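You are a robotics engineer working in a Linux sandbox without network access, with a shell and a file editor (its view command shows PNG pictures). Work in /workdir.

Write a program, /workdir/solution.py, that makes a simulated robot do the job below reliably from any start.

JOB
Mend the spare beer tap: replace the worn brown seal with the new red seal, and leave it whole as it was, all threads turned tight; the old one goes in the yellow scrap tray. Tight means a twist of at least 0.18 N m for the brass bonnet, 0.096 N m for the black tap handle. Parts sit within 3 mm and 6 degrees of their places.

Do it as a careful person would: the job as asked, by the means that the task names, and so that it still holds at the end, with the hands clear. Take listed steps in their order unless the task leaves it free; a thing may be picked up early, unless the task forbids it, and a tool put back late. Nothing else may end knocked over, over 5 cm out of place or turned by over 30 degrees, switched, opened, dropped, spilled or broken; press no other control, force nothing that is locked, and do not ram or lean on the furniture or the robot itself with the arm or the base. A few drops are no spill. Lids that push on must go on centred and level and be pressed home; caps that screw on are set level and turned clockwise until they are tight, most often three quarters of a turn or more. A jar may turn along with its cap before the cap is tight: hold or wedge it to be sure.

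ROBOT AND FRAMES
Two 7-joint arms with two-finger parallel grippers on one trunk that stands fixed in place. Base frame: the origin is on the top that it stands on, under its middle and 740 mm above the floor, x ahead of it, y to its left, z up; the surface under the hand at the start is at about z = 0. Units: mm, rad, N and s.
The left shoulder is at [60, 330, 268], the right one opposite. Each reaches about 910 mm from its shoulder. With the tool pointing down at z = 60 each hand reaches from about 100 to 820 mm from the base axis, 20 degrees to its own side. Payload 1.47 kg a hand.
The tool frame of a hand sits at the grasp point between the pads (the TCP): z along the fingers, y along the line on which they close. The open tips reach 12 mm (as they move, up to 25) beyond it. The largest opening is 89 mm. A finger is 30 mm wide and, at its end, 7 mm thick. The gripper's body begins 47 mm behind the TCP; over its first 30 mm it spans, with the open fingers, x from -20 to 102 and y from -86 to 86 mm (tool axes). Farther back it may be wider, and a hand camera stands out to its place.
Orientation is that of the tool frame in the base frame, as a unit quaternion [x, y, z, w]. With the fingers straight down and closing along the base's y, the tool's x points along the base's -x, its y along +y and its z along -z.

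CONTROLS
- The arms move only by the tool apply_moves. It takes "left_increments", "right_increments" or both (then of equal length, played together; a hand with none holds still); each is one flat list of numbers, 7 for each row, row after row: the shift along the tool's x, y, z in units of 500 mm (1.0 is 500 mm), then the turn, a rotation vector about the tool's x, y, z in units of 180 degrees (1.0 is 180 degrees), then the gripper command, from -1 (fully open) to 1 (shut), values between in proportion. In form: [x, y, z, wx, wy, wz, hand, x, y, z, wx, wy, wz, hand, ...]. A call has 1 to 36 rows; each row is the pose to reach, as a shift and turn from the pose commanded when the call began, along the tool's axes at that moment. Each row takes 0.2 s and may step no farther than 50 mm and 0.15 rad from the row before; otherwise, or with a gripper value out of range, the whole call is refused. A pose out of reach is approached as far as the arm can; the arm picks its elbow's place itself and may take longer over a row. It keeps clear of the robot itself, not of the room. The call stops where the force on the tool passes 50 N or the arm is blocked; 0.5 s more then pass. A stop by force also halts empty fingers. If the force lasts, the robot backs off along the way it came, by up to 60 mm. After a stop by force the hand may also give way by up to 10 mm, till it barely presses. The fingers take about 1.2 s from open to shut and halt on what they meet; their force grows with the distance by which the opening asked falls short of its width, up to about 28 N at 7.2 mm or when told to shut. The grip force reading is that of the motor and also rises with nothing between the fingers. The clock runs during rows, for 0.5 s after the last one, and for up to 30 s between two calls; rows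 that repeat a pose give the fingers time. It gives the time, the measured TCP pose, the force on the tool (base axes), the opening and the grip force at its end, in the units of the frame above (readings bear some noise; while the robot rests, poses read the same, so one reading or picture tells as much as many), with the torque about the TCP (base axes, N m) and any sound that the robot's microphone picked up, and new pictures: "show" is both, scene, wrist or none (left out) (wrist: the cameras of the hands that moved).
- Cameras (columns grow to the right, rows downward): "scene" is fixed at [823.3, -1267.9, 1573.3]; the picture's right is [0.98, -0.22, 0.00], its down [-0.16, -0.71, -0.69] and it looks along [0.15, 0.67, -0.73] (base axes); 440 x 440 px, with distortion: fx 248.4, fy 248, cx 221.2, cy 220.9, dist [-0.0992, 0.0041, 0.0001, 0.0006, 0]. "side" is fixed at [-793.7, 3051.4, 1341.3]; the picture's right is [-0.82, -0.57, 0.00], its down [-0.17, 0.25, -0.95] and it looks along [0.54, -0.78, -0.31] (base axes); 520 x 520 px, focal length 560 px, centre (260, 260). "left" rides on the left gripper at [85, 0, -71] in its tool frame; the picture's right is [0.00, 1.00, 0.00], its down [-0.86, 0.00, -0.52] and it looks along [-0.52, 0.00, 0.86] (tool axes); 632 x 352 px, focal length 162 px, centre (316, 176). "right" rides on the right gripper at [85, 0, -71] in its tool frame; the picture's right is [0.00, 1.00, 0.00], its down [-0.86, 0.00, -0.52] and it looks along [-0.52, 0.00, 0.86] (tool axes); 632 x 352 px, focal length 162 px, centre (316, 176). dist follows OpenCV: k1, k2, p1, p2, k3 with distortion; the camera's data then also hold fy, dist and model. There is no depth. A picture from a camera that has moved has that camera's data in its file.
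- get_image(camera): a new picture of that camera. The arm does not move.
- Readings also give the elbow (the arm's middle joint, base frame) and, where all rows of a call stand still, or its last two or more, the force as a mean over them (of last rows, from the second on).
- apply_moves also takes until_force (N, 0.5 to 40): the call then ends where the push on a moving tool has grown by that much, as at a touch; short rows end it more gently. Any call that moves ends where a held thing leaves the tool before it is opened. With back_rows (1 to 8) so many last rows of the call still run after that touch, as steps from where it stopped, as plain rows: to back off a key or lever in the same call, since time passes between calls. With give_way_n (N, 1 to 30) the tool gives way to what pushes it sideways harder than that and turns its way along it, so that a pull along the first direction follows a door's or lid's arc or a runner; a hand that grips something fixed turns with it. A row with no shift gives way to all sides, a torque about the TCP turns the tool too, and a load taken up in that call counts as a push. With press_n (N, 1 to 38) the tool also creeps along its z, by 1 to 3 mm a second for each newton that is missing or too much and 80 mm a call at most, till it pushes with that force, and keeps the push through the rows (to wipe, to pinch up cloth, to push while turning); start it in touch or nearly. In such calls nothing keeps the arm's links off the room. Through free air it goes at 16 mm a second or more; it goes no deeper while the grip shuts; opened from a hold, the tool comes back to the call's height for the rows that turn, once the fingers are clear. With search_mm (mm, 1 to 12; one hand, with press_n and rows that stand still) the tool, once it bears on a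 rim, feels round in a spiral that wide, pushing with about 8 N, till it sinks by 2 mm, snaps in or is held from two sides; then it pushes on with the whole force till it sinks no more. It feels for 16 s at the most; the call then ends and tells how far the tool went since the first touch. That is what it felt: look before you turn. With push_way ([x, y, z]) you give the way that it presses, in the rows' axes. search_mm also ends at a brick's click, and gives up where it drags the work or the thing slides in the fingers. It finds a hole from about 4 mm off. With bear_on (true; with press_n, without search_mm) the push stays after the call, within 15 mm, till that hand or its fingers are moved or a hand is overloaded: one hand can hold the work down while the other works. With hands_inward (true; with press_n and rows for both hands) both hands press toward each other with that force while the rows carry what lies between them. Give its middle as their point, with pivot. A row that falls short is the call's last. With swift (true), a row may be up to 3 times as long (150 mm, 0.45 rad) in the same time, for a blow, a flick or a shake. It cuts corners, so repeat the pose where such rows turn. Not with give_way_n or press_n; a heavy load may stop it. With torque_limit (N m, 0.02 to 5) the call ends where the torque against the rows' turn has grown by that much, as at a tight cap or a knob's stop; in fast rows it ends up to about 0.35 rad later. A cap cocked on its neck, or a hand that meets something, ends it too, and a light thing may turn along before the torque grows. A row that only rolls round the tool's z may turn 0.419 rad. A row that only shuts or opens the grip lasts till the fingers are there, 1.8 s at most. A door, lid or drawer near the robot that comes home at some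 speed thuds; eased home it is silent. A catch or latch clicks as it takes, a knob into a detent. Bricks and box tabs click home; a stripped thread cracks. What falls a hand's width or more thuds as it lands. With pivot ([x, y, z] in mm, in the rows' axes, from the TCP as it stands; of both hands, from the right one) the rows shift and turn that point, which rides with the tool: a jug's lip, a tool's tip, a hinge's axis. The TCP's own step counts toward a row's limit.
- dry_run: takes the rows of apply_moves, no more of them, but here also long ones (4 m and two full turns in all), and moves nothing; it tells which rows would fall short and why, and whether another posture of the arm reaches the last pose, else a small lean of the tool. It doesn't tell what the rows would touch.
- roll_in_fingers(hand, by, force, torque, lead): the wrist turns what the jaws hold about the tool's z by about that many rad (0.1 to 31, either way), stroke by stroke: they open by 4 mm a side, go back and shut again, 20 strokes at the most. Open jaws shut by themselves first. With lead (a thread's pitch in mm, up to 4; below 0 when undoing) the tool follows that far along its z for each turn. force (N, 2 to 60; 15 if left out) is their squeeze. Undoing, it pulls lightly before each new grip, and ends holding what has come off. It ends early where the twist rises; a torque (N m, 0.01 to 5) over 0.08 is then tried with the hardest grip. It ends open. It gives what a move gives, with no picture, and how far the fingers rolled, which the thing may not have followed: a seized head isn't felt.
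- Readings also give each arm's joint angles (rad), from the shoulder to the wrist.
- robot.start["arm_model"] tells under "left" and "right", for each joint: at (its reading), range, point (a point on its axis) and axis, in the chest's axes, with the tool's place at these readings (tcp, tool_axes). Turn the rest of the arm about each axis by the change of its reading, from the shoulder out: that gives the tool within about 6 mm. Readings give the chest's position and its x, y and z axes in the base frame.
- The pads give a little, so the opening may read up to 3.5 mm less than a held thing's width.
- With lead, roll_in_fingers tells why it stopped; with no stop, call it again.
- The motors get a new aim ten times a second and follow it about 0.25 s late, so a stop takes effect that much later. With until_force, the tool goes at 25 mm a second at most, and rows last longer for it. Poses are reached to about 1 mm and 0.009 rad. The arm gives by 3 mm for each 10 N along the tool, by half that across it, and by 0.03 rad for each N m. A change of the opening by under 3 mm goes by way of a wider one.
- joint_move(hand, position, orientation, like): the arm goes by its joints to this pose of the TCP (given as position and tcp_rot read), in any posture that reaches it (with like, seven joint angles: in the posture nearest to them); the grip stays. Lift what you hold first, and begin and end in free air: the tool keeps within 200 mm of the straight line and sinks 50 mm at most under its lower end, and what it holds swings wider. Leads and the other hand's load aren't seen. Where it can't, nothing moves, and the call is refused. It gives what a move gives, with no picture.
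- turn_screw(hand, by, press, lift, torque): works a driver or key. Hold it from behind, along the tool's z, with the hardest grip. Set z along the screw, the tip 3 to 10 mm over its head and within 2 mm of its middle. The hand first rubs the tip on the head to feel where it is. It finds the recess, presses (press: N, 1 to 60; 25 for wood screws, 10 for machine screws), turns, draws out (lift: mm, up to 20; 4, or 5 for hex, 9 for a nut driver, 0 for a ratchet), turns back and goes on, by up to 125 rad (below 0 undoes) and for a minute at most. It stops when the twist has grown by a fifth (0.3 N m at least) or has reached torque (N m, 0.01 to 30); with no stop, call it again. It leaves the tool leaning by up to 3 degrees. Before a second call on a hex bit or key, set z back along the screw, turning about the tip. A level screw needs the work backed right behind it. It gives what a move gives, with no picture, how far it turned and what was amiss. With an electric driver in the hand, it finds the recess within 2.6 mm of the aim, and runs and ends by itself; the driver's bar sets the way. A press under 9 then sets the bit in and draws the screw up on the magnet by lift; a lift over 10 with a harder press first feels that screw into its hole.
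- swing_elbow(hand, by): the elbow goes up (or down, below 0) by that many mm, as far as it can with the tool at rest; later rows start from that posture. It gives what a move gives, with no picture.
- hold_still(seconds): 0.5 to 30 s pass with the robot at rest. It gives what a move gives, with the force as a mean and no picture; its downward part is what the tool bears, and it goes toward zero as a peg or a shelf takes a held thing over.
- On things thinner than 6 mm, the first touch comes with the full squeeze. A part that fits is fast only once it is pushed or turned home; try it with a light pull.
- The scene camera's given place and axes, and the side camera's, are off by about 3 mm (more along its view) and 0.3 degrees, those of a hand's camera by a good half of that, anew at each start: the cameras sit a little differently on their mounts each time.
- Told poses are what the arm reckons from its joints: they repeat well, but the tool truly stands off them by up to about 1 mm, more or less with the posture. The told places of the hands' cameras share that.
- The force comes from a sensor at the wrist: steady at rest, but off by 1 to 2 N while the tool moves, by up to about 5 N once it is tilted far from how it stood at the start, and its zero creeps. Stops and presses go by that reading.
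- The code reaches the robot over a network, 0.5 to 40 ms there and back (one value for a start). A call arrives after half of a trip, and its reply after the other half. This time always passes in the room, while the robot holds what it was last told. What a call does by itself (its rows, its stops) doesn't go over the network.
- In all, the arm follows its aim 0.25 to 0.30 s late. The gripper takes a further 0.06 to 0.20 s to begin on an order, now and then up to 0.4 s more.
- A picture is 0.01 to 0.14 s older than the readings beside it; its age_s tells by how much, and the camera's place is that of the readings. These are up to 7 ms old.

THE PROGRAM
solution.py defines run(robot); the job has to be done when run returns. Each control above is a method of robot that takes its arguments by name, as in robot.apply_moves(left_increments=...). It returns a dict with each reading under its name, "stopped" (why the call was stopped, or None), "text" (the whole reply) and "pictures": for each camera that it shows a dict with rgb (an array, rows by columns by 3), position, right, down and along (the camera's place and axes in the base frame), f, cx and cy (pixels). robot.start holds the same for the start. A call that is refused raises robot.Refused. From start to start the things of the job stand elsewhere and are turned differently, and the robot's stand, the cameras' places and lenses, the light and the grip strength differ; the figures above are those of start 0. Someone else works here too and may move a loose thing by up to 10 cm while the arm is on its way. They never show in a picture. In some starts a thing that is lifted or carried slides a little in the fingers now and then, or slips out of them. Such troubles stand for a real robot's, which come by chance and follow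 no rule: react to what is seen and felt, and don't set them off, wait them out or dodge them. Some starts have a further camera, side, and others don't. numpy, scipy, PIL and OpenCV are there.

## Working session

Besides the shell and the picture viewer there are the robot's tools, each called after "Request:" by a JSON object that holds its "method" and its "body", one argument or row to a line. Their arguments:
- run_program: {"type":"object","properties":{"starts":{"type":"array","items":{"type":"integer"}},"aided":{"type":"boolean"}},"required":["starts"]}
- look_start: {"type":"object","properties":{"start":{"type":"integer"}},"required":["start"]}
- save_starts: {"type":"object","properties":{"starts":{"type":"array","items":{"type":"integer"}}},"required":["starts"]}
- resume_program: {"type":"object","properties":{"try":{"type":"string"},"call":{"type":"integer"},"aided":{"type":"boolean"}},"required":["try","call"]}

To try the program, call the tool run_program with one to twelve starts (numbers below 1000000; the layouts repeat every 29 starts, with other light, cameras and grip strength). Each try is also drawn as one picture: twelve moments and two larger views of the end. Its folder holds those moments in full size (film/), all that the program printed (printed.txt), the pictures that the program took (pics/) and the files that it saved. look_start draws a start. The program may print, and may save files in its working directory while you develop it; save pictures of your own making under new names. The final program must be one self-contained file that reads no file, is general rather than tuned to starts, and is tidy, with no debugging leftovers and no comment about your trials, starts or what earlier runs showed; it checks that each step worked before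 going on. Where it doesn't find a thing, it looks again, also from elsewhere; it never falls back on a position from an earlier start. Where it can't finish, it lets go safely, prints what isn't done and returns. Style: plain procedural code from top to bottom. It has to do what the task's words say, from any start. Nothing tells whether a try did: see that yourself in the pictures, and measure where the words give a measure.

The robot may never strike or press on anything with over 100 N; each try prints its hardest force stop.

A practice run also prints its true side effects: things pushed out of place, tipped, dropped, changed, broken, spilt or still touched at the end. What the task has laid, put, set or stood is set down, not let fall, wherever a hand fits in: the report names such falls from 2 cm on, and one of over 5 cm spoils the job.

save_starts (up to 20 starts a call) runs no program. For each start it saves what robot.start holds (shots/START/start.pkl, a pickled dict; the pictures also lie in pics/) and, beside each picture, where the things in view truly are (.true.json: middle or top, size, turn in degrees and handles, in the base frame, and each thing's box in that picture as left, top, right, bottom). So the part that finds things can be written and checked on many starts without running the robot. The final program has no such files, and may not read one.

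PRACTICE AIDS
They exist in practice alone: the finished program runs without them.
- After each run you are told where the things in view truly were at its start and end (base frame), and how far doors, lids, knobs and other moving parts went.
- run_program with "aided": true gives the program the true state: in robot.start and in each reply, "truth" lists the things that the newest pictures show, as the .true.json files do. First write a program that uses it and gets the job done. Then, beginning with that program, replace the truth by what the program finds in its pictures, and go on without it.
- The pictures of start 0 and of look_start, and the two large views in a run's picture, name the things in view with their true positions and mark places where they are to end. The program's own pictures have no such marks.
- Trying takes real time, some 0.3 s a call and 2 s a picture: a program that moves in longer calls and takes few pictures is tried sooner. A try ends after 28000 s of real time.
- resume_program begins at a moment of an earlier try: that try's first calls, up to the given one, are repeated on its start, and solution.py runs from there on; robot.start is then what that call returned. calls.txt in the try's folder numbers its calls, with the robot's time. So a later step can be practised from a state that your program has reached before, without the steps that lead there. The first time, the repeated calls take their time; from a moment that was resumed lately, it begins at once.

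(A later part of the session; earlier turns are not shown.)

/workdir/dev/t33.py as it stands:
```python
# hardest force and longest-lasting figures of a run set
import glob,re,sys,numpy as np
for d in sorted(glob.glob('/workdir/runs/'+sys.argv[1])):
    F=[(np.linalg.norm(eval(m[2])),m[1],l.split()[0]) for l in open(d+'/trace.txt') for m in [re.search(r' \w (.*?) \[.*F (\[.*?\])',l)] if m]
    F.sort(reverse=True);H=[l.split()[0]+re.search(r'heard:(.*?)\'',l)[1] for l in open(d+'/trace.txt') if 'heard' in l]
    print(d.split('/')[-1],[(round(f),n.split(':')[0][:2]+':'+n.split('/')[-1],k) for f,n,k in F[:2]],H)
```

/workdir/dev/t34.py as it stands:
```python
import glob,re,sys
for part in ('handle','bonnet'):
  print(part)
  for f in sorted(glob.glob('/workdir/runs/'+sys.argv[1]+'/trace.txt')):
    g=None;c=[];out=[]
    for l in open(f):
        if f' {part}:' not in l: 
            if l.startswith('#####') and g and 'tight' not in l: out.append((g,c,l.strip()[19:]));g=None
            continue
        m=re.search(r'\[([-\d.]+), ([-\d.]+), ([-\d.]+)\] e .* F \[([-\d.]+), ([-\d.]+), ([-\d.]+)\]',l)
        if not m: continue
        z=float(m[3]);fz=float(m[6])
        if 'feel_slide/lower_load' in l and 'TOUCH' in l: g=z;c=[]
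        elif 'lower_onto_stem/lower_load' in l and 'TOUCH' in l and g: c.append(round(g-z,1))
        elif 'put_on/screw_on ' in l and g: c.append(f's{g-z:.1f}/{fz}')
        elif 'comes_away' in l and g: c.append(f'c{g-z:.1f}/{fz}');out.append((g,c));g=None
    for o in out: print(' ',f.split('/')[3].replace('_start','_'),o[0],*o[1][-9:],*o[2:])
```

Request:
{"method": "run_program", "body": {
  "starts": [54,55,87,88,89,90,91,92,93,94,95,96],
  "aided": true
}}

```text
start 54: the program ran to its end; ended at 757 s after 426 calls; force stops 0; side effects: none; picture: runs/023_start54/film.png
truly, at the start (base frame, mm): new red seal middle [326.0, 2.0, 4.0], turned -50.0 degrees; brass bonnet middle [280.0, 90.0, 114.0], turned -90.0 degrees; black tap handle middle [280.0, 90.0, 186.0], turned -90.0 degrees; scrap tray top [250.0, 269.0, 4.0], turned -96.0 degrees; yellow scrap tray middle [250.0, 269.0, 13.0], turned -96.0 degrees
truly, at the end (base frame, mm): new red seal middle [279.0, 90.0, 112.0], turned 101.0 degrees; brass bonnet middle [280.0, 90.0, 114.0], turned -49.0 degrees; black tap handle middle [280.0, 90.0, 186.0], turned -45.0 degrees; worn brown seal middle [250.0, 269.0, 8.0], turned -106.0 degrees; scrap tray top [250.0, 269.0, 4.0], turned -96.0 degrees; blue salt shaker middle [180.0, 805.0, 32.0], turned -90.0 degrees; red vendor lid middle [180.0, -685.0, 16.0], turned -90.0 degrees; egg stand foot middle [300.0, 670.0, 65.0], turned -90.0 degrees; peanut vendor leaflet middle [409.0, -600.0, 133.0], turned -90.0 degrees; clear globe middle [180.0, -510.0, 46.0], turned -90.0 degrees; boiled egg middle [338.0, 896.0, 35.0], turned -90.0 degrees; black gasket middle [-10.0, -685.0, 4.0], turned -90.0 degrees; pulp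 egg flat middle [270.0, 930.0, 9.0], turned -90.0 degrees
Trying again: the new seal needs a better grip for the tap.
The bonnet is tight: it bore 0.41 N m.
The handle is tight: it bore 0.27 N m.
The tap is mended.

start 55: the program ran to its end; ended at 714 s after 408 calls; force stops 0; side effects: none; picture: runs/023_start55/film.png
truly, at the start (base frame, mm): new red seal middle [121.0, 86.0, 4.0], turned -145.0 degrees; brass bonnet middle [280.0, -110.0, 114.0], turned -90.0 degrees; black tap handle middle [280.0, -110.0, 186.0], turned -90.0 degrees; scrap tray top [269.0, 61.0, 4.0], turned 130.0 degrees; beer tap leaflet middle [471.0, -311.0, 133.0], turned -103.0 degrees; yellow scrap tray middle [269.0, 61.0, 13.0], turned 130.0 degrees; egg carrier middle [330.0, 260.0, 9.0], turned -90.0 degrees; brass salt holder middle [180.0, 195.0, 18.0], turned -90.0 degrees; peg board middle [210.0, -285.0, 10.0], turned -90.0 degrees
truly, at the end (base frame, mm): new red seal middle [280.0, -110.0, 112.0], turned 169.0 degrees; brass bonnet middle [280.0, -110.0, 114.0], turned -63.0 degrees; black tap handle middle [280.0, -110.0, 186.0], turned -31.0 degrees; scrap tray top [269.0, 61.0, 4.0], turned 130.0 degrees; clear globe middle [180.0, -710.0, 46.0], turned -90.0 degrees; blue salt shaker middle [180.0, 605.0, 32.0], turned -90.0 degrees; peanut vendor leaflet middle [409.0, -800.0, 133.0], turned -90.0 degrees; boiled egg middle [338.0, 696.0, 35.0], turned -90.0 degrees; pulp egg flat middle [270.0, 730.0, 9.0], turned -90.0 degrees; red vendor lid middle [180.0, -885.0, 16.0], turned -90.0 degrees; silver top ring middle [-10.0, -710.0, 6.0], turned -90.0 degrees
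The bonnet is tight: it bore 0.38 N m.
The handle is tight: it bore 0.28 N m.
The tap is mended.

start 87: the program ran to its end; ended at 736 s after 416 calls; force stops 0; side effects: none; picture: runs/023_start87/film.png
truly, at the start (base frame, mm): new red seal middle [410.0, 71.0, 4.0], turned 17.0 degrees; brass bonnet middle [330.0, -110.0, 114.0], turned -90.0 degrees; black tap handle middle [330.0, -110.0, 186.0], turned -90.0 degrees; scrap tray top [186.0, -85.0, 4.0], turned -86.0 degrees; brass salt holder middle [230.0, 195.0, 18.0], turned -90.0 degrees; yellow scrap tray middle [186.0, -85.0, 13.0], turned -86.0 degrees; long black stem middle [230.0, 270.0, 23.0], turned -90.0 degrees; egg carrier middle [380.0, 260.0, 9.0], turned -90.0 degrees
truly, at the end (base frame, mm): brass bonnet middle [330.0, -110.0, 114.0], turned 37.0 degrees; black tap handle middle [330.0, -110.0, 186.0], turned -33.0 degrees; worn brown seal middle [185.0, -83.0, 8.0], turned 107.0 degrees; scrap tray top [186.0, -85.0, 4.0], turned -86.0 degrees; clear globe middle [230.0, -710.0, 46.0], turned -90.0 degrees; blue salt shaker middle [230.0, 605.0, 32.0], turned -90.0 degrees; silver top ring middle [40.0, -710.0, 6.0], turned -90.0 degrees; red vendor lid middle [230.0, -885.0, 16.0], turned -90.0 degrees; pulp egg flat middle [320.0, 730.0, 9.0], turned -90.0 degrees; peanut vendor leaflet middle [459.0, -800.0, 133.0], turned -90.0 degrees; boiled egg middle [388.0, 696.0, 35.0], turned -90.0 degrees; black gasket middle [40.0, -885.0, 4.0], turned -90.0 degrees
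Trying again: the bonnet slipped out of the fingers.
The bonnet is tight: it bore 0.37 N m.
The handle is tight: it bore 0.34 N m.
The tap is mended.

start 88: the program ran to its end; ended at 703 s after 398 calls; force stops 0; side effects: none; picture: runs/023_start88/film.png
truly, at the start (base frame, mm): new red seal middle [328.0, 114.0, 4.0], turned 89.0 degrees; brass bonnet middle [330.0, -110.0, 114.0], turned -90.0 degrees; black tap handle middle [330.0, -110.0, 186.0], turned -90.0 degrees; scrap tray top [476.0, 43.0, 4.0], turned -66.0 degrees; yellow scrap tray middle [476.0, 43.0, 13.0], turned -66.0 degrees; brass salt holder middle [230.0, 195.0, 18.0], turned -90.0 degrees; egg carrier middle [380.0, 260.0, 9.0], turned -90.0 degrees
truly, at the end (base frame, mm): brass bonnet middle [330.0, -110.0, 114.0], turned -43.0 degrees; black tap handle middle [330.0, -110.0, 186.0], turned -30.0 degrees; worn brown seal middle [477.0, 46.0, 8.0], turned -76.0 degrees; scrap tray top [476.0, 42.0, 4.0], turned -66.0 degrees; clear globe middle [230.0, -710.0, 46.0], turned -90.0 degrees; blue salt shaker middle [230.0, 605.0, 32.0], turned -90.0 degrees; silver top ring middle [40.0, -710.0, 6.0], turned -90.0 degrees; red vendor lid middle [230.0, -885.0, 16.0], turned -90.0 degrees; pulp egg flat middle [320.0, 730.0, 9.0], turned -90.0 degrees; peanut vendor leaflet middle [459.0, -800.0, 133.0], turned -90.0 degrees; boiled egg middle [388.0, 696.0, 35.0], turned -90.0 degrees; black gasket middle [40.0, -885.0, 4.0], turned -90.0 degrees
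The bonnet is tight: it bore 0.39 N m.
The handle is tight: it bore 0.28 N m.
The tap is mended.

start 89: the program ran to its end; ended at 717 s after 402 calls; force stops 0; side effects: none; picture: runs/023_start89/film.png
truly, at the start (base frame, mm): new red seal middle [394.0, 39.0, 4.0], turned 112.0 degrees; brass bonnet middle [280.0, -60.0, 114.0], turned -90.0 degrees; black tap handle middle [280.0, -60.0, 186.0], turned -90.0 degrees; scrap tray top [223.0, 78.0, 4.0], turned -56.0 degrees; beer tap leaflet middle [530.0, -272.0, 133.0], turned -90.0 degrees
truly, at the end (base frame, mm): brass bonnet middle [280.0, -60.0, 114.0], turned -50.0 degrees; black tap handle middle [280.0, -60.0, 186.0], turned -30.0 degrees; worn brown seal middle [228.0, 74.0, 8.0], turned -60.0 degrees; scrap tray top [223.0, 78.0, 4.0], turned -56.0 degrees; clear globe middle [180.0, -660.0, 46.0], turned -90.0 degrees; red vendor lid middle [180.0, -835.0, 16.0], turned -90.0 degrees; peanut vendor leaflet middle [409.0, -750.0, 133.0], turned -90.0 degrees; pulp egg flat middle [270.0, 780.0, 9.0], turned -90.0 degrees; silver top ring middle [-10.0, -660.0, 6.0], turned -90.0 degrees; black gasket middle [-10.0, -835.0, 4.0], turned -90.0 degrees
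The bonnet is tight: it bore 0.37 N m.
The handle is tight: it bore 0.21 N m.
The tap is mended.

start 90: the program ran to its end; ended at 707 s after 412 calls; force stops 0; side effects: none; picture: runs/023_start90/film.png
truly, at the start (base frame, mm): new red seal middle [247.0, 132.0, 4.0], turned 33.0 degrees; brass bonnet middle [330.0, 40.0, 114.0], turned -90.0 degrees; black tap handle middle [330.0, 40.0, 186.0], turned -90.0 degrees; scrap tray top [396.0, 200.0, 4.0], turned 104.0 degrees; beer tap leaflet middle [594.0, -175.0, 133.0], turned -86.0 degrees
truly, at the end (base frame, mm): brass bonnet middle [330.0, 40.0, 114.0], turned -44.0 degrees; black tap handle middle [330.0, 40.0, 186.0], turned -30.0 degrees; worn brown seal middle [400.0, 199.0, 8.0], turned -76.0 degrees; scrap tray top [396.0, 200.0, 4.0], turned 104.0 degrees; blue salt shaker middle [230.0, 755.0, 32.0], turned -90.0 degrees; red vendor lid middle [230.0, -735.0, 16.0], turned -90.0 degrees; clear globe middle [230.0, -560.0, 46.0], turned -90.0 degrees; black gasket middle [40.0, -735.0, 4.0], turned -90.0 degrees; boiled egg middle [388.0, 846.0, 35.0], turned -90.0 degrees; peanut vendor leaflet middle [459.0, -650.0, 133.0], turned -90.0 degrees; pulp egg flat middle [320.0, 880.0, 9.0], turned -90.0 degrees
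The bonnet is tight: it bore 0.37 N m.
The handle is tight: it bore 0.25 N m.
The tap is mended.

start 91: the program ran to its end; ended at 702 s after 396 calls; force stops 0; side effects: none; picture: runs/023_start91/film.png
truly, at the start (base frame, mm): new red seal middle [278.0, 55.0, 4.0], turned -3.0 degrees; brass bonnet middle [280.0, -10.0, 114.0], turned -90.0 degrees; black tap handle middle [280.0, -10.0, 186.0], turned -90.0 degrees; scrap tray top [166.0, 11.0, 4.0], turned -169.0 degrees; beer tap leaflet middle [507.0, -174.0, 133.0], turned -84.0 degrees
truly, at the end (base frame, mm): new red seal middle [279.0, -10.0, 112.0], turned -111.0 degrees; brass bonnet middle [280.0, -10.0, 114.0], turned -41.0 degrees; black tap handle middle [280.0, -10.0, 186.0], turned -30.0 degrees; scrap tray top [166.0, 12.0, 4.0], turned -169.0 degrees; blue salt shaker middle [180.0, 705.0, 32.0], turned -90.0 degrees; clear globe middle [180.0, -610.0, 46.0], turned -90.0 degrees; red vendor lid middle [180.0, -785.0, 16.0], turned -90.0 degrees; peanut vendor leaflet middle [409.0, -700.0, 133.0], turned -90.0 degrees; pulp egg flat middle [270.0, 830.0, 9.0], turned -90.0 degrees; black gasket middle [-10.0, -785.0, 4.0], turned -90.0 degrees; silver top ring middle [-10.0, -610.0, 6.0], turned -90.0 degrees
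The bonnet is tight: it bore 0.38 N m.
The handle is tight: it bore 0.34 N m.
The tap is mended.

start 92: the program ran to its end; ended at 680 s after 392 calls; force stops 0; side effects: none; picture: runs/023_start92/film.png
truly, at the start (base frame, mm): brass bonnet middle [330.0, -60.0, 114.0], turned -90.0 degrees; black tap handle middle [330.0, -60.0, 186.0], turned -90.0 degrees; scrap tray top [497.0, 93.0, 4.0], turned -87.0 degrees
truly, at the end (base frame, mm): brass bonnet middle [330.0, -60.0, 114.0], turned -43.0 degrees; black tap handle middle [330.0, -60.0, 186.0], turned -30.0 degrees; worn brown seal middle [498.0, 93.0, 8.0], turned -92.0 degrees; scrap tray top [497.0, 93.0, 4.0], turned -87.0 degrees; clear globe middle [230.0, -660.0, 46.0], turned -90.0 degrees; blue salt shaker middle [230.0, 655.0, 32.0], turned -90.0 degrees; red vendor lid middle [230.0, -835.0, 16.0], turned -90.0 degrees; silver top ring middle [40.0, -660.0, 6.0], turned -90.0 degrees; black gasket middle [40.0, -835.0, 4.0], turned -90.0 degrees; pulp egg flat middle [320.0, 780.0, 9.0], turned -90.0 degrees; peanut vendor leaflet middle [459.0, -750.0, 133.0], turned -90.0 degrees; boiled egg middle [388.0, 746.0, 35.0], turned -90.0 degrees
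The bonnet is tight: it bore 0.37 N m.
The handle is tight: it bore 0.33 N m.
The tap is mended.

start 93: the program ran to its end; ended at 689 s after 396 calls; force stops 0; side effects: none; picture: runs/023_start93/film.png
truly, at the start (base frame, mm): new red seal middle [358.0, 237.0, 4.0], turned -6.0 degrees; brass bonnet middle [330.0, 90.0, 114.0], turned -90.0 degrees; black tap handle middle [330.0, 90.0, 186.0], turned -90.0 degrees; scrap tray top [207.0, 93.0, 4.0], turned -92.0 degrees; beer tap leaflet middle [531.0, -95.0, 133.0], turned -100.0 degrees; peg board middle [260.0, -85.0, 10.0], turned -90.0 degrees; yellow scrap tray middle [207.0, 93.0, 13.0], turned -92.0 degrees
truly, at the end (base frame, mm): brass bonnet middle [330.0, 90.0, 114.0], turned -45.0 degrees; black tap handle middle [330.0, 90.0, 186.0], turned -30.0 degrees; worn brown seal middle [206.0, 93.0, 8.0], turned 90.0 degrees; scrap tray top [207.0, 93.0, 4.0], turned -92.0 degrees; blue salt shaker middle [230.0, 805.0, 32.0], turned -90.0 degrees; red vendor lid middle [230.0, -685.0, 16.0], turned -90.0 degrees; black gasket middle [40.0, -685.0, 4.0], turned -90.0 degrees; clear globe middle [230.0, -510.0, 46.0], turned -90.0 degrees; egg stand foot middle [350.0, 670.0, 65.0], turned -90.0 degrees
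The bonnet is tight: it bore 0.39 N m.
The handle is tight: it bore 0.39 N m.
The tap is mended.

start 94: the program ran to its end; ended at 846 s after 493 calls; force stops 0; side effects: none; picture: runs/023_start94/film.png
truly, at the start (base frame, mm): new red seal middle [290.0, 88.0, 4.0], turned -5.0 degrees; brass bonnet middle [330.0, 40.0, 114.0], turned -90.0 degrees; black tap handle middle [330.0, 40.0, 186.0], turned -90.0 degrees; scrap tray top [444.0, 181.0, 4.0], turned 111.0 degrees; beer tap leaflet middle [593.0, -134.0, 133.0], turned -88.0 degrees
truly, at the end (base frame, mm): brass bonnet middle [330.0, 40.0, 114.0], turned -49.0 degrees; black tap handle middle [330.0, 40.0, 186.0], turned -25.0 degrees; worn brown seal middle [445.0, 179.0, 8.0], turned -74.0 degrees; scrap tray top [444.0, 181.0, 4.0], turned 111.0 degrees; blue salt shaker middle [230.0, 755.0, 32.0], turned -90.0 degrees; red vendor lid middle [230.0, -735.0, 16.0], turned -90.0 degrees; clear globe middle [230.0, -560.0, 46.0], turned -90.0 degrees; black gasket middle [40.0, -735.0, 4.0], turned -90.0 degrees; boiled egg middle [388.0, 846.0, 35.0], turned -90.0 degrees; peanut vendor leaflet middle [459.0, -650.0, 133.0], turned -90.0 degrees; pulp egg flat middle [320.0, 880.0, 9.0], turned -90.0 degrees
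Trying again: the new seal needs a better grip for the tap.
Trying again: the new seal slipped out of the fingers.
Trying again: the fingers met something beside the new seal.
Trying again: the new seal needs a better grip for the tap.
The bonnet is tight: it bore 0.39 N m.
The handle is tight: it bore 0.38 N m.
The tap is mended.

start 95: the program ran to its end; ended at 789 s after 458 calls; force stops 0; side effects: none; picture: runs/023_start95/film.png
truly, at the start (base frame, mm): new red seal middle [180.0, 133.0, 4.0], turned -93.0 degrees; brass bonnet middle [280.0, 90.0, 114.0], turned -90.0 degrees; black tap handle middle [280.0, 90.0, 186.0], turned -90.0 degrees; scrap tray top [376.0, 277.0, 4.0], turned 138.0 degrees; egg stand leaflet middle [569.0, 670.0, 133.0], turned -90.0 degrees; egg carrier middle [330.0, 460.0, 9.0], turned -90.0 degrees
truly, at the end (base frame, mm): brass bonnet middle [280.0, 90.0, 114.0], turned -45.0 degrees; black tap handle middle [280.0, 90.0, 186.0], turned -26.0 degrees; worn brown seal middle [371.0, 275.0, 8.0], turned -45.0 degrees; scrap tray top [376.0, 277.0, 4.0], turned 138.0 degrees; blue salt shaker middle [180.0, 805.0, 32.0], turned -90.0 degrees; red vendor lid middle [180.0, -685.0, 16.0], turned -90.0 degrees; egg stand foot middle [300.0, 670.0, 65.0], turned -90.0 degrees; peanut vendor leaflet middle [409.0, -600.0, 133.0], turned -90.0 degrees; clear globe middle [180.0, -510.0, 46.0], turned -90.0 degrees; boiled egg middle [338.0, 896.0, 35.0], turned -90.0 degrees; black gasket middle [-10.0, -685.0, 4.0], turned -90.0 degrees; pulp egg flat middle [270.0, 930.0, 9.0], turned -90.0 degrees
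Trying again: the new seal needs a better grip for the tap.
Trying again: the new seal slipped out of the fingers.
The bonnet is tight: it bore 0.37 N m.
The handle is tight: it bore 0.24 N m.
The tap is mended.

start 96: the program ran to its end; ended at 716 s after 398 calls; force stops 0; side effects: none; picture: runs/023_start96/film.png
truly, at the start (base frame, mm): new red seal middle [173.0, -23.0, 4.0], turned -145.0 degrees; brass bonnet middle [280.0, -10.0, 114.0], turned -90.0 degrees; black tap handle middle [280.0, -10.0, 186.0], turned -90.0 degrees; scrap tray top [260.0, 135.0, 4.0], turned 59.0 degrees; yellow scrap tray middle [260.0, 135.0, 13.0], turned 59.0 degrees
truly, at the end (base frame, mm): brass bonnet middle [280.0, -10.0, 114.0], turned -47.0 degrees; black tap handle middle [280.0, -10.0, 186.0], turned -30.0 degrees; worn brown seal middle [266.0, 137.0, 8.0], turned -121.0 degrees; scrap tray top [260.0, 136.0, 4.0], turned 59.0 degrees; blue salt shaker middle [180.0, 705.0, 32.0], turned -90.0 degrees; clear globe middle [180.0, -610.0, 46.0], turned -90.0 degrees; red vendor lid middle [180.0, -785.0, 16.0], turned -90.0 degrees; peanut vendor leaflet middle [409.0, -700.0, 133.0], turned -90.0 degrees; boiled egg middle [338.0, 796.0, 35.0], turned -90.0 degrees; pulp egg flat middle [270.0, 830.0, 9.0], turned -90.0 degrees; black gasket middle [-10.0, -785.0, 4.0], turned -90.0 degrees; silver top ring middle [-10.0, -610.0, 6.0], turned -90.0 degrees
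Trying again: the new seal does not lie as it was last seen.
The bonnet is tight: it bore 0.39 N m.
The handle is tight: it bore 0.38 N m.
The tap is mended.
```

```bash
cd /workdir; cp -r src src_v023; python3 dev/t34.py '023*'; cd dev; python3 t33.py '023_*' | cut -c1-220 | head -40
```

```text
handle
  023_54 225.1 1.5 5.0 s5.1/3.2 s6.0/3.6 s6.0/1.4 c6.0/-5.2
  023_55 225.2 2.1 5.0 s5.1/3.0 s6.1/4.9 s6.1/2.2 c6.1/-6.2
  023_87 225.3 2.1 4.7 s4.7/2.1 s5.9/2.0 s5.9/0.6 c5.9/-4.4
  023_88 224.9 2.0 4.9 s4.9/3.0 s5.8/3.6 s5.8/1.6 c5.8/-4.6
  023_89 224.9 5.0 s5.0/2.5 s5.9/2.4 s5.9/0.7 c5.9/-7.0
  023_90 225.5 5.3 s5.4/2.9 s6.3/3.9 s6.3/1.4 c6.2/-5.4
  023_91 224.8 5.1 s5.1/2.6 s6.1/3.3 s6.1/0.8 c6.1/-6.1
  023_92 225.0 5.2 s5.2/2.7 s6.3/3.1 s6.3/1.2 c6.2/-5.5
  023_93 224.8 4.9 s4.9/2.7 s6.0/3.4 s6.0/1.0 c6.0/-6.3
  023_94 225.2 5.1 s5.1/2.1 s6.0/2.8 s6.0/0.6 c6.0/-6.3
  023_95 225.7 5.1 s5.1/2.9 s6.4/3.1 s6.4/0.3 c6.3/-6.8
  023_96 225.4 5.3 s5.3/3.0 s6.2/3.8 s6.2/1.4 c6.2/-5.3
bonnet
  023_54 177.3 42.1 s42.1/2.7 s43.1/3.1 s43.1/0.6 c43.1/-6.2
  023_55 188.2 41.9 41.9 s41.9/2.8 s43.1/3.6 s43.1/1.0 c43.1/-7.1
  023_87 177.1 41.4 s41.4/2.1 s42.7/2.8 s42.7/-0.3 c42.6/-6.6
  023_88 177.5 41.7 s41.7/3.1 s42.2/3.7 s42.2/1.3 c42.1/-5.3
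  023_89 177.5 41.6 s41.6/2.0 s42.9/2.9 s42.9/0.1 c42.9/-6.8
  023_90 177.9 34.5 34.8 41.8 s41.8/2.3 s43.1/2.6 s43.1/0.2 c43.1/-6.6
  023_91 177.7 41.9 s41.9/2.8 s43.0/3.3 s43.0/0.7 c43.0/-6.7
  023_92 177.0 41.8 s41.8/2.4 s42.9/3.5 s42.9/1.0 c42.9/-6.1
  023_93 177.3 41.9 s41.9/2.7 s43.2/3.4 s43.2/0.6 c43.2/-6.7
  023_94 176.9 41.6 s41.6/1.8 s42.8/2.2 s42.7/-0.2 c42.7/-7.5
  023_95 177.0 42.0 s42.0/1.4 s43.1/2.1 s43.1/-0.1 c43.1/-7.4
  023_96 177.1 41.7 s41.7/3.3 s42.7/3.4 s42.7/1.1 c42.7/-6.0
023_start54 [(8, 'bo:comes_away', '124'), (7, 'bo:comes_away', '290')] []
023_start55 [(8, 'bo:comes_away', '129'), (8, 'bo:comes_away', '117')] []
023_start87 [(9, 'bo:set_jaws', '140'), (9, 'bo:comes_away', '291')] []
023_start88 [(7, 'ha:comes_away', '45'), (7, 'ha:comes_away', '39')] []
023_start89 [(8, 'bo:comes_away', '262'), (8, 'ha:comes_away', '42')] []
023_start90 [(8, 'bo:comes_away', '268'), (8, 'bo:comes_away', '114')] []
023_start91 [(8, 'bo:comes_away', '116'), (8, 'bo:comes_away', '128')] []
023_start92 [(8, 'bo:comes_away', '120'), (7, 'bo:comes_away', '114')] []
023_start93 [(9, 'ha:comes_away', '37'), (8, 'bo:comes_away', '114')] []
023_start94 [(8, 'bo:comes_away', '341'), (8, 'bo:comes_away', '128')] ['207 thud, thud']
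023_start95 [(10, 'bo:comes_away', '309'), (9, 'bo:comes_away', '121')] ['210 thud, thud']
023_start96 [(8, 'bo:comes_away', '127'), (8, 'ha:comes_away', '49')] []
```

Request:
{"method": "run_program", "body": {
  "starts": [97,98,99,100,101,102,103,104,105,106,107,108],
  "aided": true
}}

```text
start 97: the program ran to its end; ended at 907 s after 528 calls; force stops 0; side effects: none; picture: runs/024_start97/film.png
truly, at the start (base frame, mm): new red seal middle [320.0, -10.0, 4.0], turned 10.0 degrees; brass bonnet middle [330.0, 40.0, 114.0], turned -90.0 degrees; black tap handle middle [330.0, 40.0, 186.0], turned -90.0 degrees; scrap tray top [307.0, 124.0, 4.0], turned -141.0 degrees; beer tap leaflet middle [543.0, -197.0, 133.0], turned -101.0 degrees; yellow scrap tray middle [307.0, 124.0, 13.0], turned -141.0 degrees
truly, at the end (base frame, mm): brass bonnet middle [330.0, 40.0, 114.0], turned -42.0 degrees; black tap handle middle [330.0, 40.0, 186.0], turned -30.0 degrees; scrap tray top [307.0, 124.0, 4.0], turned -141.0 degrees; blue salt shaker middle [230.0, 755.0, 32.0], turned -90.0 degrees; red vendor lid middle [230.0, -735.0, 16.0], turned -90.0 degrees; clear globe middle [230.0, -560.0, 46.0], turned -90.0 degrees; black gasket middle [40.0, -735.0, 4.0], turned -90.0 degrees; boiled egg middle [388.0, 846.0, 35.0], turned -90.0 degrees; peanut vendor leaflet middle [459.0, -650.0, 133.0], turned -90.0 degrees; pulp egg flat middle [320.0, 880.0, 9.0], turned -90.0 degrees
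Trying again: the washer slipped out of the fingers.
Trying again: the new seal does not lie as it was last seen.
The bonnet is tight: it bore 0.40 N m.
Trying again: the handle's thread did not take.
The handle is tight: it bore 0.20 N m.
The tap is mended.

start 98: the program ran to its end; ended at 804 s after 473 calls; force stops 0; side effects: none; picture: runs/024_start98/film.png
truly, at the start (base frame, mm): new red seal middle [355.0, 165.0, 4.0], turned -168.0 degrees; brass bonnet middle [330.0, 40.0, 114.0], turned -90.0 degrees; black tap handle middle [330.0, 40.0, 186.0], turned -90.0 degrees; scrap tray top [490.0, 163.0, 4.0], turned -124.0 degrees; beer tap leaflet middle [595.0, -159.0, 133.0], turned -96.0 degrees
truly, at the end (base frame, mm): brass bonnet middle [330.0, 40.0, 114.0], turned -43.0 degrees; black tap handle middle [330.0, 40.0, 186.0], turned -29.0 degrees; worn brown seal middle [489.0, 161.0, 8.0], turned -122.0 degrees; scrap tray top [491.0, 163.0, 4.0], turned -124.0 degrees; blue salt shaker middle [230.0, 755.0, 32.0], turned -90.0 degrees; red vendor lid middle [230.0, -735.0, 16.0], turned -90.0 degrees; clear globe middle [230.0, -560.0, 46.0], turned -90.0 degrees; black gasket middle [40.0, -735.0, 4.0], turned -90.0 degrees; boiled egg middle [388.0, 846.0, 35.0], turned -90.0 degrees; peanut vendor leaflet middle [459.0, -650.0, 133.0], turned -90.0 degrees; pulp egg flat middle [320.0, 880.0, 9.0], turned -90.0 degrees
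Trying again: the new seal does not go down the stem.
The bonnet is tight: it bore 0.39 N m.
The handle is tight: it bore 0.32 N m.
The tap is mended.

start 99: the program ran to its end; ended at 708 s after 391 calls; force stops 0; side effects: none; picture: runs/024_start99/film.png
truly, at the start (base frame, mm): new red seal middle [214.0, -336.0, 4.0], turned -26.0 degrees; brass bonnet middle [330.0, -410.0, 114.0], turned -90.0 degrees; black tap handle middle [330.0, -410.0, 186.0], turned -90.0 degrees; scrap tray top [408.0, -230.0, 4.0], turned -175.0 degrees; beer tap leaflet middle [569.0, -650.0, 133.0], turned -96.0 degrees; peg board middle [260.0, -585.0, 10.0], turned -90.0 degrees
truly, at the end (base frame, mm): new red seal middle [330.0, -410.0, 112.0], turned -39.0 degrees; brass bonnet middle [330.0, -410.0, 114.0], turned -42.0 degrees; black tap handle middle [330.0, -410.0, 186.0], turned -30.0 degrees; scrap tray top [408.0, -230.0, 4.0], turned -175.0 degrees; peg board middle [260.0, -585.0, 10.0], turned -90.0 degrees; clear globe middle [230.0, -1010.0, 46.0], turned -90.0 degrees
Trying again: the new seal needs a better grip for the tap.
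The bonnet is tight: it bore 0.38 N m.
The handle is tight: it bore 0.23 N m.
The tap is mended.

start 100: the program ran to its end; ended at 700 s after 404 calls; force stops 0; side effects: none; picture: runs/024_start100/film.png
truly, at the start (base frame, mm): new red seal middle [194.0, -4.0, 4.0], turned -131.0 degrees; brass bonnet middle [330.0, -60.0, 114.0], turned -90.0 degrees; black tap handle middle [330.0, -60.0, 186.0], turned -90.0 degrees; scrap tray top [328.0, 92.0, 4.0], turned 147.0 degrees; beer tap leaflet middle [561.0, -226.0, 133.0], turned -93.0 degrees; peg board middle [260.0, -235.0, 10.0], turned -90.0 degrees; yellow scrap tray middle [328.0, 92.0, 13.0], turned 147.0 degrees
truly, at the end (base frame, mm): brass bonnet middle [330.0, -60.0, 114.0], turned -48.0 degrees; black tap handle middle [330.0, -60.0, 186.0], turned -31.0 degrees; worn brown seal middle [329.0, 90.0, 8.0], turned 148.0 degrees; scrap tray top [328.0, 92.0, 4.0], turned 147.0 degrees; clear globe middle [230.0, -660.0, 46.0], turned -90.0 degrees; blue salt shaker middle [230.0, 655.0, 32.0], turned -90.0 degrees; red vendor lid middle [230.0, -835.0, 16.0], turned -90.0 degrees; silver top ring middle [40.0, -660.0, 6.0], turned -90.0 degrees; black gasket middle [40.0, -835.0, 4.0], turned -90.0 degrees; pulp egg flat middle [320.0, 780.0, 9.0], turned -90.0 degrees; boiled egg middle [388.0, 746.0, 35.0], turned -90.0 degrees; peanut vendor leaflet middle [459.0, -750.0, 133.0], turned -90.0 degrees
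The bonnet is tight: it bore 0.45 N m.
The handle is tight: it bore 0.34 N m.
The tap is mended.

start 101: the program ran to its end; ended at 722 s after 414 calls; force stops 0; side effects: none; picture: runs/024_start101/film.png
truly, at the start (base frame, mm): new red seal middle [207.0, 203.0, 4.0], turned 130.0 degrees; brass bonnet middle [330.0, 90.0, 114.0], turned -90.0 degrees; black tap handle middle [330.0, 90.0, 186.0], turned -90.0 degrees; scrap tray top [162.0, 108.0, 4.0], turned -1.0 degrees; brass salt holder middle [230.0, 395.0, 18.0], turned -90.0 degrees
truly, at the end (base frame, mm): new red seal middle [330.0, 90.0, 112.0], turned 56.0 degrees; brass bonnet middle [330.0, 90.0, 114.0], turned -29.0 degrees; black tap handle middle [330.0, 90.0, 186.0], turned -30.0 degrees; worn brown seal middle [170.0, 108.0, 8.0], turned 0.0 degrees; scrap tray top [162.0, 108.0, 4.0], turned -1.0 degrees; blue salt shaker middle [230.0, 805.0, 32.0], turned -90.0 degrees; red vendor lid middle [230.0, -685.0, 16.0], turned -90.0 degrees; black gasket middle [40.0, -685.0, 4.0], turned -90.0 degrees; clear globe middle [230.0, -510.0, 46.0], turned -90.0 degrees; egg stand foot middle [350.0, 670.0, 65.0], turned -90.0 degrees
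The bonnet is tight: it bore 0.44 N m.
The handle is tight: it bore 0.30 N m.
The tap is mended.

start 102: the program ran to its end; ended at 686 s after 389 calls; force stops 0; side effects: none; picture: runs/024_start102/film.png
truly, at the start (base frame, mm): new red seal middle [132.0, 34.0, 4.0], turned 143.0 degrees; brass bonnet middle [280.0, -110.0, 114.0], turned -90.0 degrees; black tap handle middle [280.0, -110.0, 186.0], turned -90.0 degrees; scrap tray top [255.0, -48.0, 4.0], turned -110.0 degrees
truly, at the end (base frame, mm): brass bonnet middle [280.0, -110.0, 114.0], turned -41.0 degrees; black tap handle middle [280.0, -110.0, 186.0], turned -31.0 degrees; worn brown seal middle [260.0, -51.0, 8.0], turned 1.0 degrees; scrap tray top [255.0, -48.0, 4.0], turned -110.0 degrees; clear globe middle [180.0, -710.0, 46.0], turned -90.0 degrees; peanut vendor leaflet middle [409.0, -800.0, 133.0], turned -90.0 degrees; pulp egg flat middle [270.0, 730.0, 9.0], turned -90.0 degrees; red vendor lid middle [180.0, -885.0, 16.0], turned -90.0 degrees; silver top ring middle [-10.0, -710.0, 6.0], turned -90.0 degrees
The bonnet is tight: it bore 0.38 N m.
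The handle is tight: it bore 0.38 N m.
The tap is mended.

start 103: the program ran to its end; ended at 841 s after 493 calls; force stops 0; side effects: none; picture: runs/024_start103/film.png
truly, at the start (base frame, mm): new red seal middle [360.0, -31.0, 4.0], turned -2.0 degrees; brass bonnet middle [330.0, 90.0, 114.0], turned -90.0 degrees; black tap handle middle [330.0, 90.0, 186.0], turned -90.0 degrees; scrap tray top [364.0, 255.0, 4.0], turned 10.0 degrees; beer tap leaflet middle [546.0, -116.0, 133.0], turned -92.0 degrees
truly, at the end (base frame, mm): brass bonnet middle [330.0, 90.0, 114.0], turned -47.0 degrees; black tap handle middle [330.0, 90.0, 186.0], turned -30.0 degrees; worn brown seal middle [362.0, 256.0, 8.0], turned -167.0 degrees; scrap tray top [364.0, 255.0, 4.0], turned 10.0 degrees; blue salt shaker middle [230.0, 805.0, 32.0], turned -90.0 degrees; red vendor lid middle [230.0, -685.0, 16.0], turned -90.0 degrees; black gasket middle [40.0, -685.0, 4.0], turned -90.0 degrees; clear globe middle [230.0, -510.0, 46.0], turned -90.0 degrees; egg stand foot middle [350.0, 670.0, 65.0], turned -90.0 degrees; short brass stem middle [230.0, 535.0, 17.0], turned -90.0 degrees
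Trying again: the washer does not go down the stem.
The bonnet is tight: it bore 0.40 N m.
The handle is tight: it bore 0.52 N m.
The tap is mended.

start 104: the program ran to its end; ended at 746 s after 423 calls; force stops 0; side effects: none; picture: runs/024_start104/film.png
truly, at the start (base frame, mm): new red seal middle [297.0, -228.0, 4.0], turned -177.0 degrees; brass bonnet middle [330.0, -210.0, 114.0], turned -90.0 degrees; black tap handle middle [330.0, -210.0, 186.0], turned -90.0 degrees; scrap tray top [146.0, -78.0, 4.0], turned 61.0 degrees; brass salt holder middle [230.0, 95.0, 18.0], turned -90.0 degrees; yellow scrap tray middle [146.0, -78.0, 13.0], turned 61.0 degrees; long black stem middle [230.0, 170.0, 23.0], turned -90.0 degrees; egg carrier middle [380.0, 160.0, 9.0], turned -90.0 degrees
truly, at the end (base frame, mm): new red seal middle [330.0, -210.0, 112.0], turned -159.0 degrees; brass bonnet middle [330.0, -210.0, 114.0], turned -43.0 degrees; black tap handle middle [330.0, -210.0, 186.0], turned -30.0 degrees; scrap tray top [146.0, -78.0, 4.0], turned 61.0 degrees; clear globe middle [230.0, -810.0, 46.0], turned -90.0 degrees; silver top ring middle [40.0, -810.0, 6.0], turned -90.0 degrees; pulp egg flat middle [320.0, 630.0, 9.0], turned -90.0 degrees
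Trying again: the new seal needs a better grip for the tap.
The bonnet is tight: it bore 0.38 N m.
The handle is tight: it bore 0.35 N m.
The tap is mended.

start 105: the program ran to its end; ended at 1236 s after 707 calls; force stops 0; side effects: none; picture: runs/024_start105/film.png
truly, at the start (base frame, mm): new red seal middle [269.0, 27.0, 4.0], turned 20.0 degrees; brass bonnet middle [330.0, -110.0, 114.0], turned -90.0 degrees; black tap handle middle [330.0, -110.0, 186.0], turned -90.0 degrees; scrap tray top [199.0, -88.0, 4.0], turned 82.0 degrees; brass salt holder middle [230.0, 195.0, 18.0], turned -90.0 degrees; yellow scrap tray middle [199.0, -88.0, 13.0], turned 82.0 degrees; long black stem middle [230.0, 270.0, 23.0], turned -90.0 degrees; egg carrier middle [380.0, 260.0, 9.0], turned -90.0 degrees
truly, at the end (base frame, mm): new red seal middle [330.0, -110.0, 112.0], turned 97.0 degrees; white lever washer middle [279.0, 31.0, 4.0], turned -1.0 degrees; brass bonnet middle [329.0, 110.0, 14.0], turned 161.0 degrees; black tap handle middle [450.0, 30.0, 48.0], turned -144.0 degrees; worn brown seal middle [200.0, -89.0, 8.0], turned 73.0 degrees; scrap tray top [199.0, -89.0, 4.0], turned 82.0 degrees; clear globe middle [230.0, -710.0, 46.0], turned -90.0 degrees; blue salt shaker middle [230.0, 605.0, 32.0], turned -90.0 degrees; silver top ring middle [40.0, -710.0, 6.0], turned -90.0 degrees; red vendor lid middle [230.0, -885.0, 16.0], turned -90.0 degrees; pulp egg flat middle [320.0, 730.0, 9.0], turned -90.0 degrees; boiled egg middle [388.0, 696.0, 35.0], turned -90.0 degrees; peanut vendor leaflet middle [459.0, -800.0, 133.0], turned -90.0 degrees; black gasket middle [40.0, -885.0, 4.0], turned -90.0 degrees
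Trying again: the washer is not to be seen where it was.
Trying again: no hand could get at the washer.
Trying again: no hand could get at the washer.
Trying again: no hand could get at the washer.
Trying again: no hand could get at the washer.
Trying again: no hand could get at the washer.
Trying again: no hand could get at the washer.
Trying again: no hand could get at the washer.
Trying again: no hand could get at the washer.
Trying again: no hand could get at the washer.
Trying again: the washer is not to be seen where it was.
Trying again: the washer is not to be seen where it was.
Trying again: no hand could get at the washer.
Stopped, because the washer is not to be seen where it was. Not done: put the washer back; screw the bonnet tight; screw the handle tight; check that the worn seal is in the scrap tray.

start 106: the program ran to its end; ended at 750 s after 445 calls; force stops 0; side effects: none; picture: runs/024_start106/film.png
truly, at the start (base frame, mm): new red seal middle [343.0, 162.0, 4.0], turned -13.0 degrees; brass bonnet middle [280.0, -10.0, 114.0], turned -90.0 degrees; black tap handle middle [280.0, -10.0, 186.0], turned -90.0 degrees; scrap tray top [159.0, 86.0, 4.0], turned -43.0 degrees
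truly, at the end (base frame, mm): brass bonnet middle [280.0, -10.0, 114.0], turned -42.0 degrees; black tap handle middle [280.0, -10.0, 186.0], turned -30.0 degrees; scrap tray top [159.0, 87.0, 4.0], turned -43.0 degrees; blue salt shaker middle [180.0, 705.0, 32.0], turned -90.0 degrees; clear globe middle [180.0, -610.0, 46.0], turned -90.0 degrees; red vendor lid middle [180.0, -785.0, 16.0], turned -90.0 degrees; peanut vendor leaflet middle [409.0, -700.0, 133.0], turned -90.0 degrees; boiled egg middle [338.0, 796.0, 35.0], turned -90.0 degrees; pulp egg flat middle [270.0, 830.0, 9.0], turned -90.0 degrees; black gasket middle [-10.0, -785.0, 4.0], turned -90.0 degrees; silver top ring middle [-10.0, -610.0, 6.0], turned -90.0 degrees
The bonnet is tight: it bore 0.37 N m.
The handle is tight: it bore 0.23 N m.
The tap is mended.

start 107: the program ran to its end; ended at 710 s after 418 calls; force stops 0; side effects: none; picture: runs/024_start107/film.png
truly, at the start (base frame, mm): new red seal middle [370.0, 113.0, 4.0], turned 114.0 degrees; brass bonnet middle [330.0, -10.0, 114.0], turned -90.0 degrees; black tap handle middle [330.0, -10.0, 186.0], turned -90.0 degrees; scrap tray top [480.0, 129.0, 4.0], turned -86.0 degrees; beer tap leaflet middle [555.0, -247.0, 133.0], turned -95.0 degrees
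truly, at the end (base frame, mm): brass bonnet middle [330.0, -10.0, 114.0], turned -43.0 degrees; black tap handle middle [330.0, -10.0, 186.0], turned -31.0 degrees; worn brown seal middle [479.0, 124.0, 8.0], turned -87.0 degrees; scrap tray top [480.0, 129.0, 4.0], turned -86.0 degrees; clear globe middle [230.0, -610.0, 46.0], turned -90.0 degrees; red vendor lid middle [230.0, -785.0, 16.0], turned -90.0 degrees; black gasket middle [40.0, -785.0, 4.0], turned -90.0 degrees; silver top ring middle [40.0, -610.0, 6.0], turned -90.0 degrees; pulp egg flat middle [320.0, 830.0, 9.0], turned -90.0 degrees; peanut vendor leaflet middle [459.0, -700.0, 133.0], turned -90.0 degrees
The bonnet is tight: it bore 0.39 N m.
The handle is tight: it bore 0.20 N m.
The tap is mended.

start 108: the program ran to its end; ended at 712 s after 411 calls; force stops 0; side effects: none; picture: runs/024_start108/film.png
truly, at the start (base frame, mm): new red seal middle [324.0, 143.0, 4.0], turned -115.0 degrees; brass bonnet middle [330.0, -110.0, 114.0], turned -90.0 degrees; black tap handle middle [330.0, -110.0, 186.0], turned -90.0 degrees; scrap tray top [364.0, 36.0, 4.0], turned -23.0 degrees; beer tap leaflet middle [531.0, -340.0, 133.0], turned -93.0 degrees; peg board middle [260.0, -285.0, 10.0], turned -90.0 degrees
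truly, at the end (base frame, mm): brass bonnet middle [330.0, -110.0, 114.0], turned -49.0 degrees; black tap handle middle [330.0, -110.0, 186.0], turned -30.0 degrees; worn brown seal middle [367.0, 33.0, 8.0], turned -30.0 degrees; scrap tray top [365.0, 35.0, 4.0], turned -23.0 degrees; clear globe middle [230.0, -710.0, 46.0], turned -90.0 degrees; blue salt shaker middle [230.0, 605.0, 32.0], turned -90.0 degrees; silver top ring middle [40.0, -710.0, 6.0], turned -90.0 degrees; red vendor lid middle [230.0, -885.0, 16.0], turned -90.0 degrees; pulp egg flat middle [320.0, 730.0, 9.0], turned -90.0 degrees; peanut vendor leaflet middle [459.0, -800.0, 133.0], turned -90.0 degrees; boiled egg middle [388.0, 696.0, 35.0], turned -90.0 degrees; black gasket middle [40.0, -885.0, 4.0], turned -90.0 degrees
The bonnet is tight: it bore 0.39 N m.
The handle is tight: it bore 0.44 N m.
The tap is mended.
```

```bash
cd /workdir; f=runs/024_start105/trace.txt; grep -n "SPOT washer\|#####" $f | cut -c1-170 | head -24; grep "PIC r washer\|PIC l washer" $f | cut -c1-150 | head -12
```

```text
172:   SPOT washer (array([330.14,  -8.99,   4.  ]), array([0., 0., 1.])) true ([330.0, -10.0, 4.0], 0)
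229:   SPOT washer (array([330.23,  -9.15,   4.  ]), array([0., 0., 1.])) true ([330.0, -10.0, 4.0], 0)
232:   SPOT washer None true ([279.0, 31.0, 4.0], 0)
233:##### Trying again: the washer is not to be seen where it was.
236:   SPOT washer None true ([279.0, 31.0, 4.0], 0)
245:   SPOT washer None true ([279.0, 31.0, 4.0], 0)
254:   SPOT washer None true ([279.0, 31.0, 4.0], 0)
263:   SPOT washer None true ([279.0, 31.0, 4.0], 0)
275:   SPOT washer None true ([279.0, 31.0, 4.0], 0)
290:   SPOT washer (array([ 427.37, -139.85,    9.  ]), array([0., 0., 1.])) true ([279.0, 31.0, 4.0], 0)
291:##### Trying again: no hand could get at the washer.
292:   SPOT washer None true ([279.0, 31.0, 4.0], 0)
301:   SPOT washer (array([430.39, -74.76,   9.  ]), array([0., 0., 1.])) true ([279.0, 31.0, 4.0], 0)
302:##### Trying again: no hand could get at the washer.
303:   SPOT washer None true ([279.0, 31.0, 4.0], 0)
312:   SPOT washer None true ([279.0, 31.0, 4.0], 0)
321:   SPOT washer None true ([279.0, 31.0, 4.0], 0)
333:   SPOT washer None true ([279.0, 31.0, 4.0], 0)
345:   SPOT washer (array([423.54, -81.33,   9.  ]), array([0., 0., 1.])) true ([279.0, 31.0, 4.0], 0)
346:##### Trying again: no hand could get at the washer.
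347:   SPOT washer None true ([279.0, 31.0, 4.0], 0)
356:   SPOT washer (array([ 428.63, -143.9 ,    9.  ]), array([0., 0., 1.])) true ([279.0, 31.0, 4.0], 0)
357:##### Trying again: no hand could get at the washer.
358:   SPOT washer None true ([279.0, 31.0, 4.0], 0)
163 PIC l washer:stand_on_table/set_down/look true [330.0, -10.0, 63.0] yaw -1.0 tilt 0 in tool [ 0.   0.2 22.7]
168 PIC l washer:stand_on_table/check_standing/look true [330.0, -10.0, 4.0] yaw -1.0 tilt 0 in tool [ 0.2 -0.1 77.7]
221 PIC l washer:pick_up/look true [330.0, -10.0, 4.0] yaw -1.0 tilt 0 in tool [-1.1  0.1 82.4]
223 PIC l washer:pick_up/look true [279.0, 31.0, 4.0] yaw -1.0 tilt 0 in tool [ 40.  -51.2  34.5]
227 PIC l washer:search/look_round/look true [279.0, 31.0, 4.0] yaw -1.0 tilt 0 in tool [ 53.3  37.9 305.5]
229 PIC l washer:search/look_round/look true [279.0, 31.0, 4.0] yaw -1.0 tilt 0 in tool [-32.7  56.5 306.1]
231 PIC l washer:search/look_round/look true [279.0, 31.0, 4.0] yaw -1.0 tilt 0 in tool [-54.9 -35.5 305.7]
233 PIC l washer:search/look_round/look true [279.0, 31.0, 4.0] yaw -1.0 tilt 0 in tool [ 32.1 -58.6 305.4]
235 PIC l washer:search/look_round/look true [279.0, 31.0, 4.0] yaw -1.0 tilt 0 in tool [117.6  40.  306.4]
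237 PIC l washer:search/look_round/look true [279.0, 31.0, 4.0] yaw -1.0 tilt 0 in tool [-30.6 120.8 305.8]
239 PIC l washer:search/look_round/look true [279.0, 31.0, 4.0] yaw -1.0 tilt 0 in tool [-119.8  -34.6  305.7]
241 PIC l washer:search/look_round/look true [279.0, 31.0, 4.0] yaw -1.0 tilt 0 in tool [  26.2 -122.7  305.9]
```

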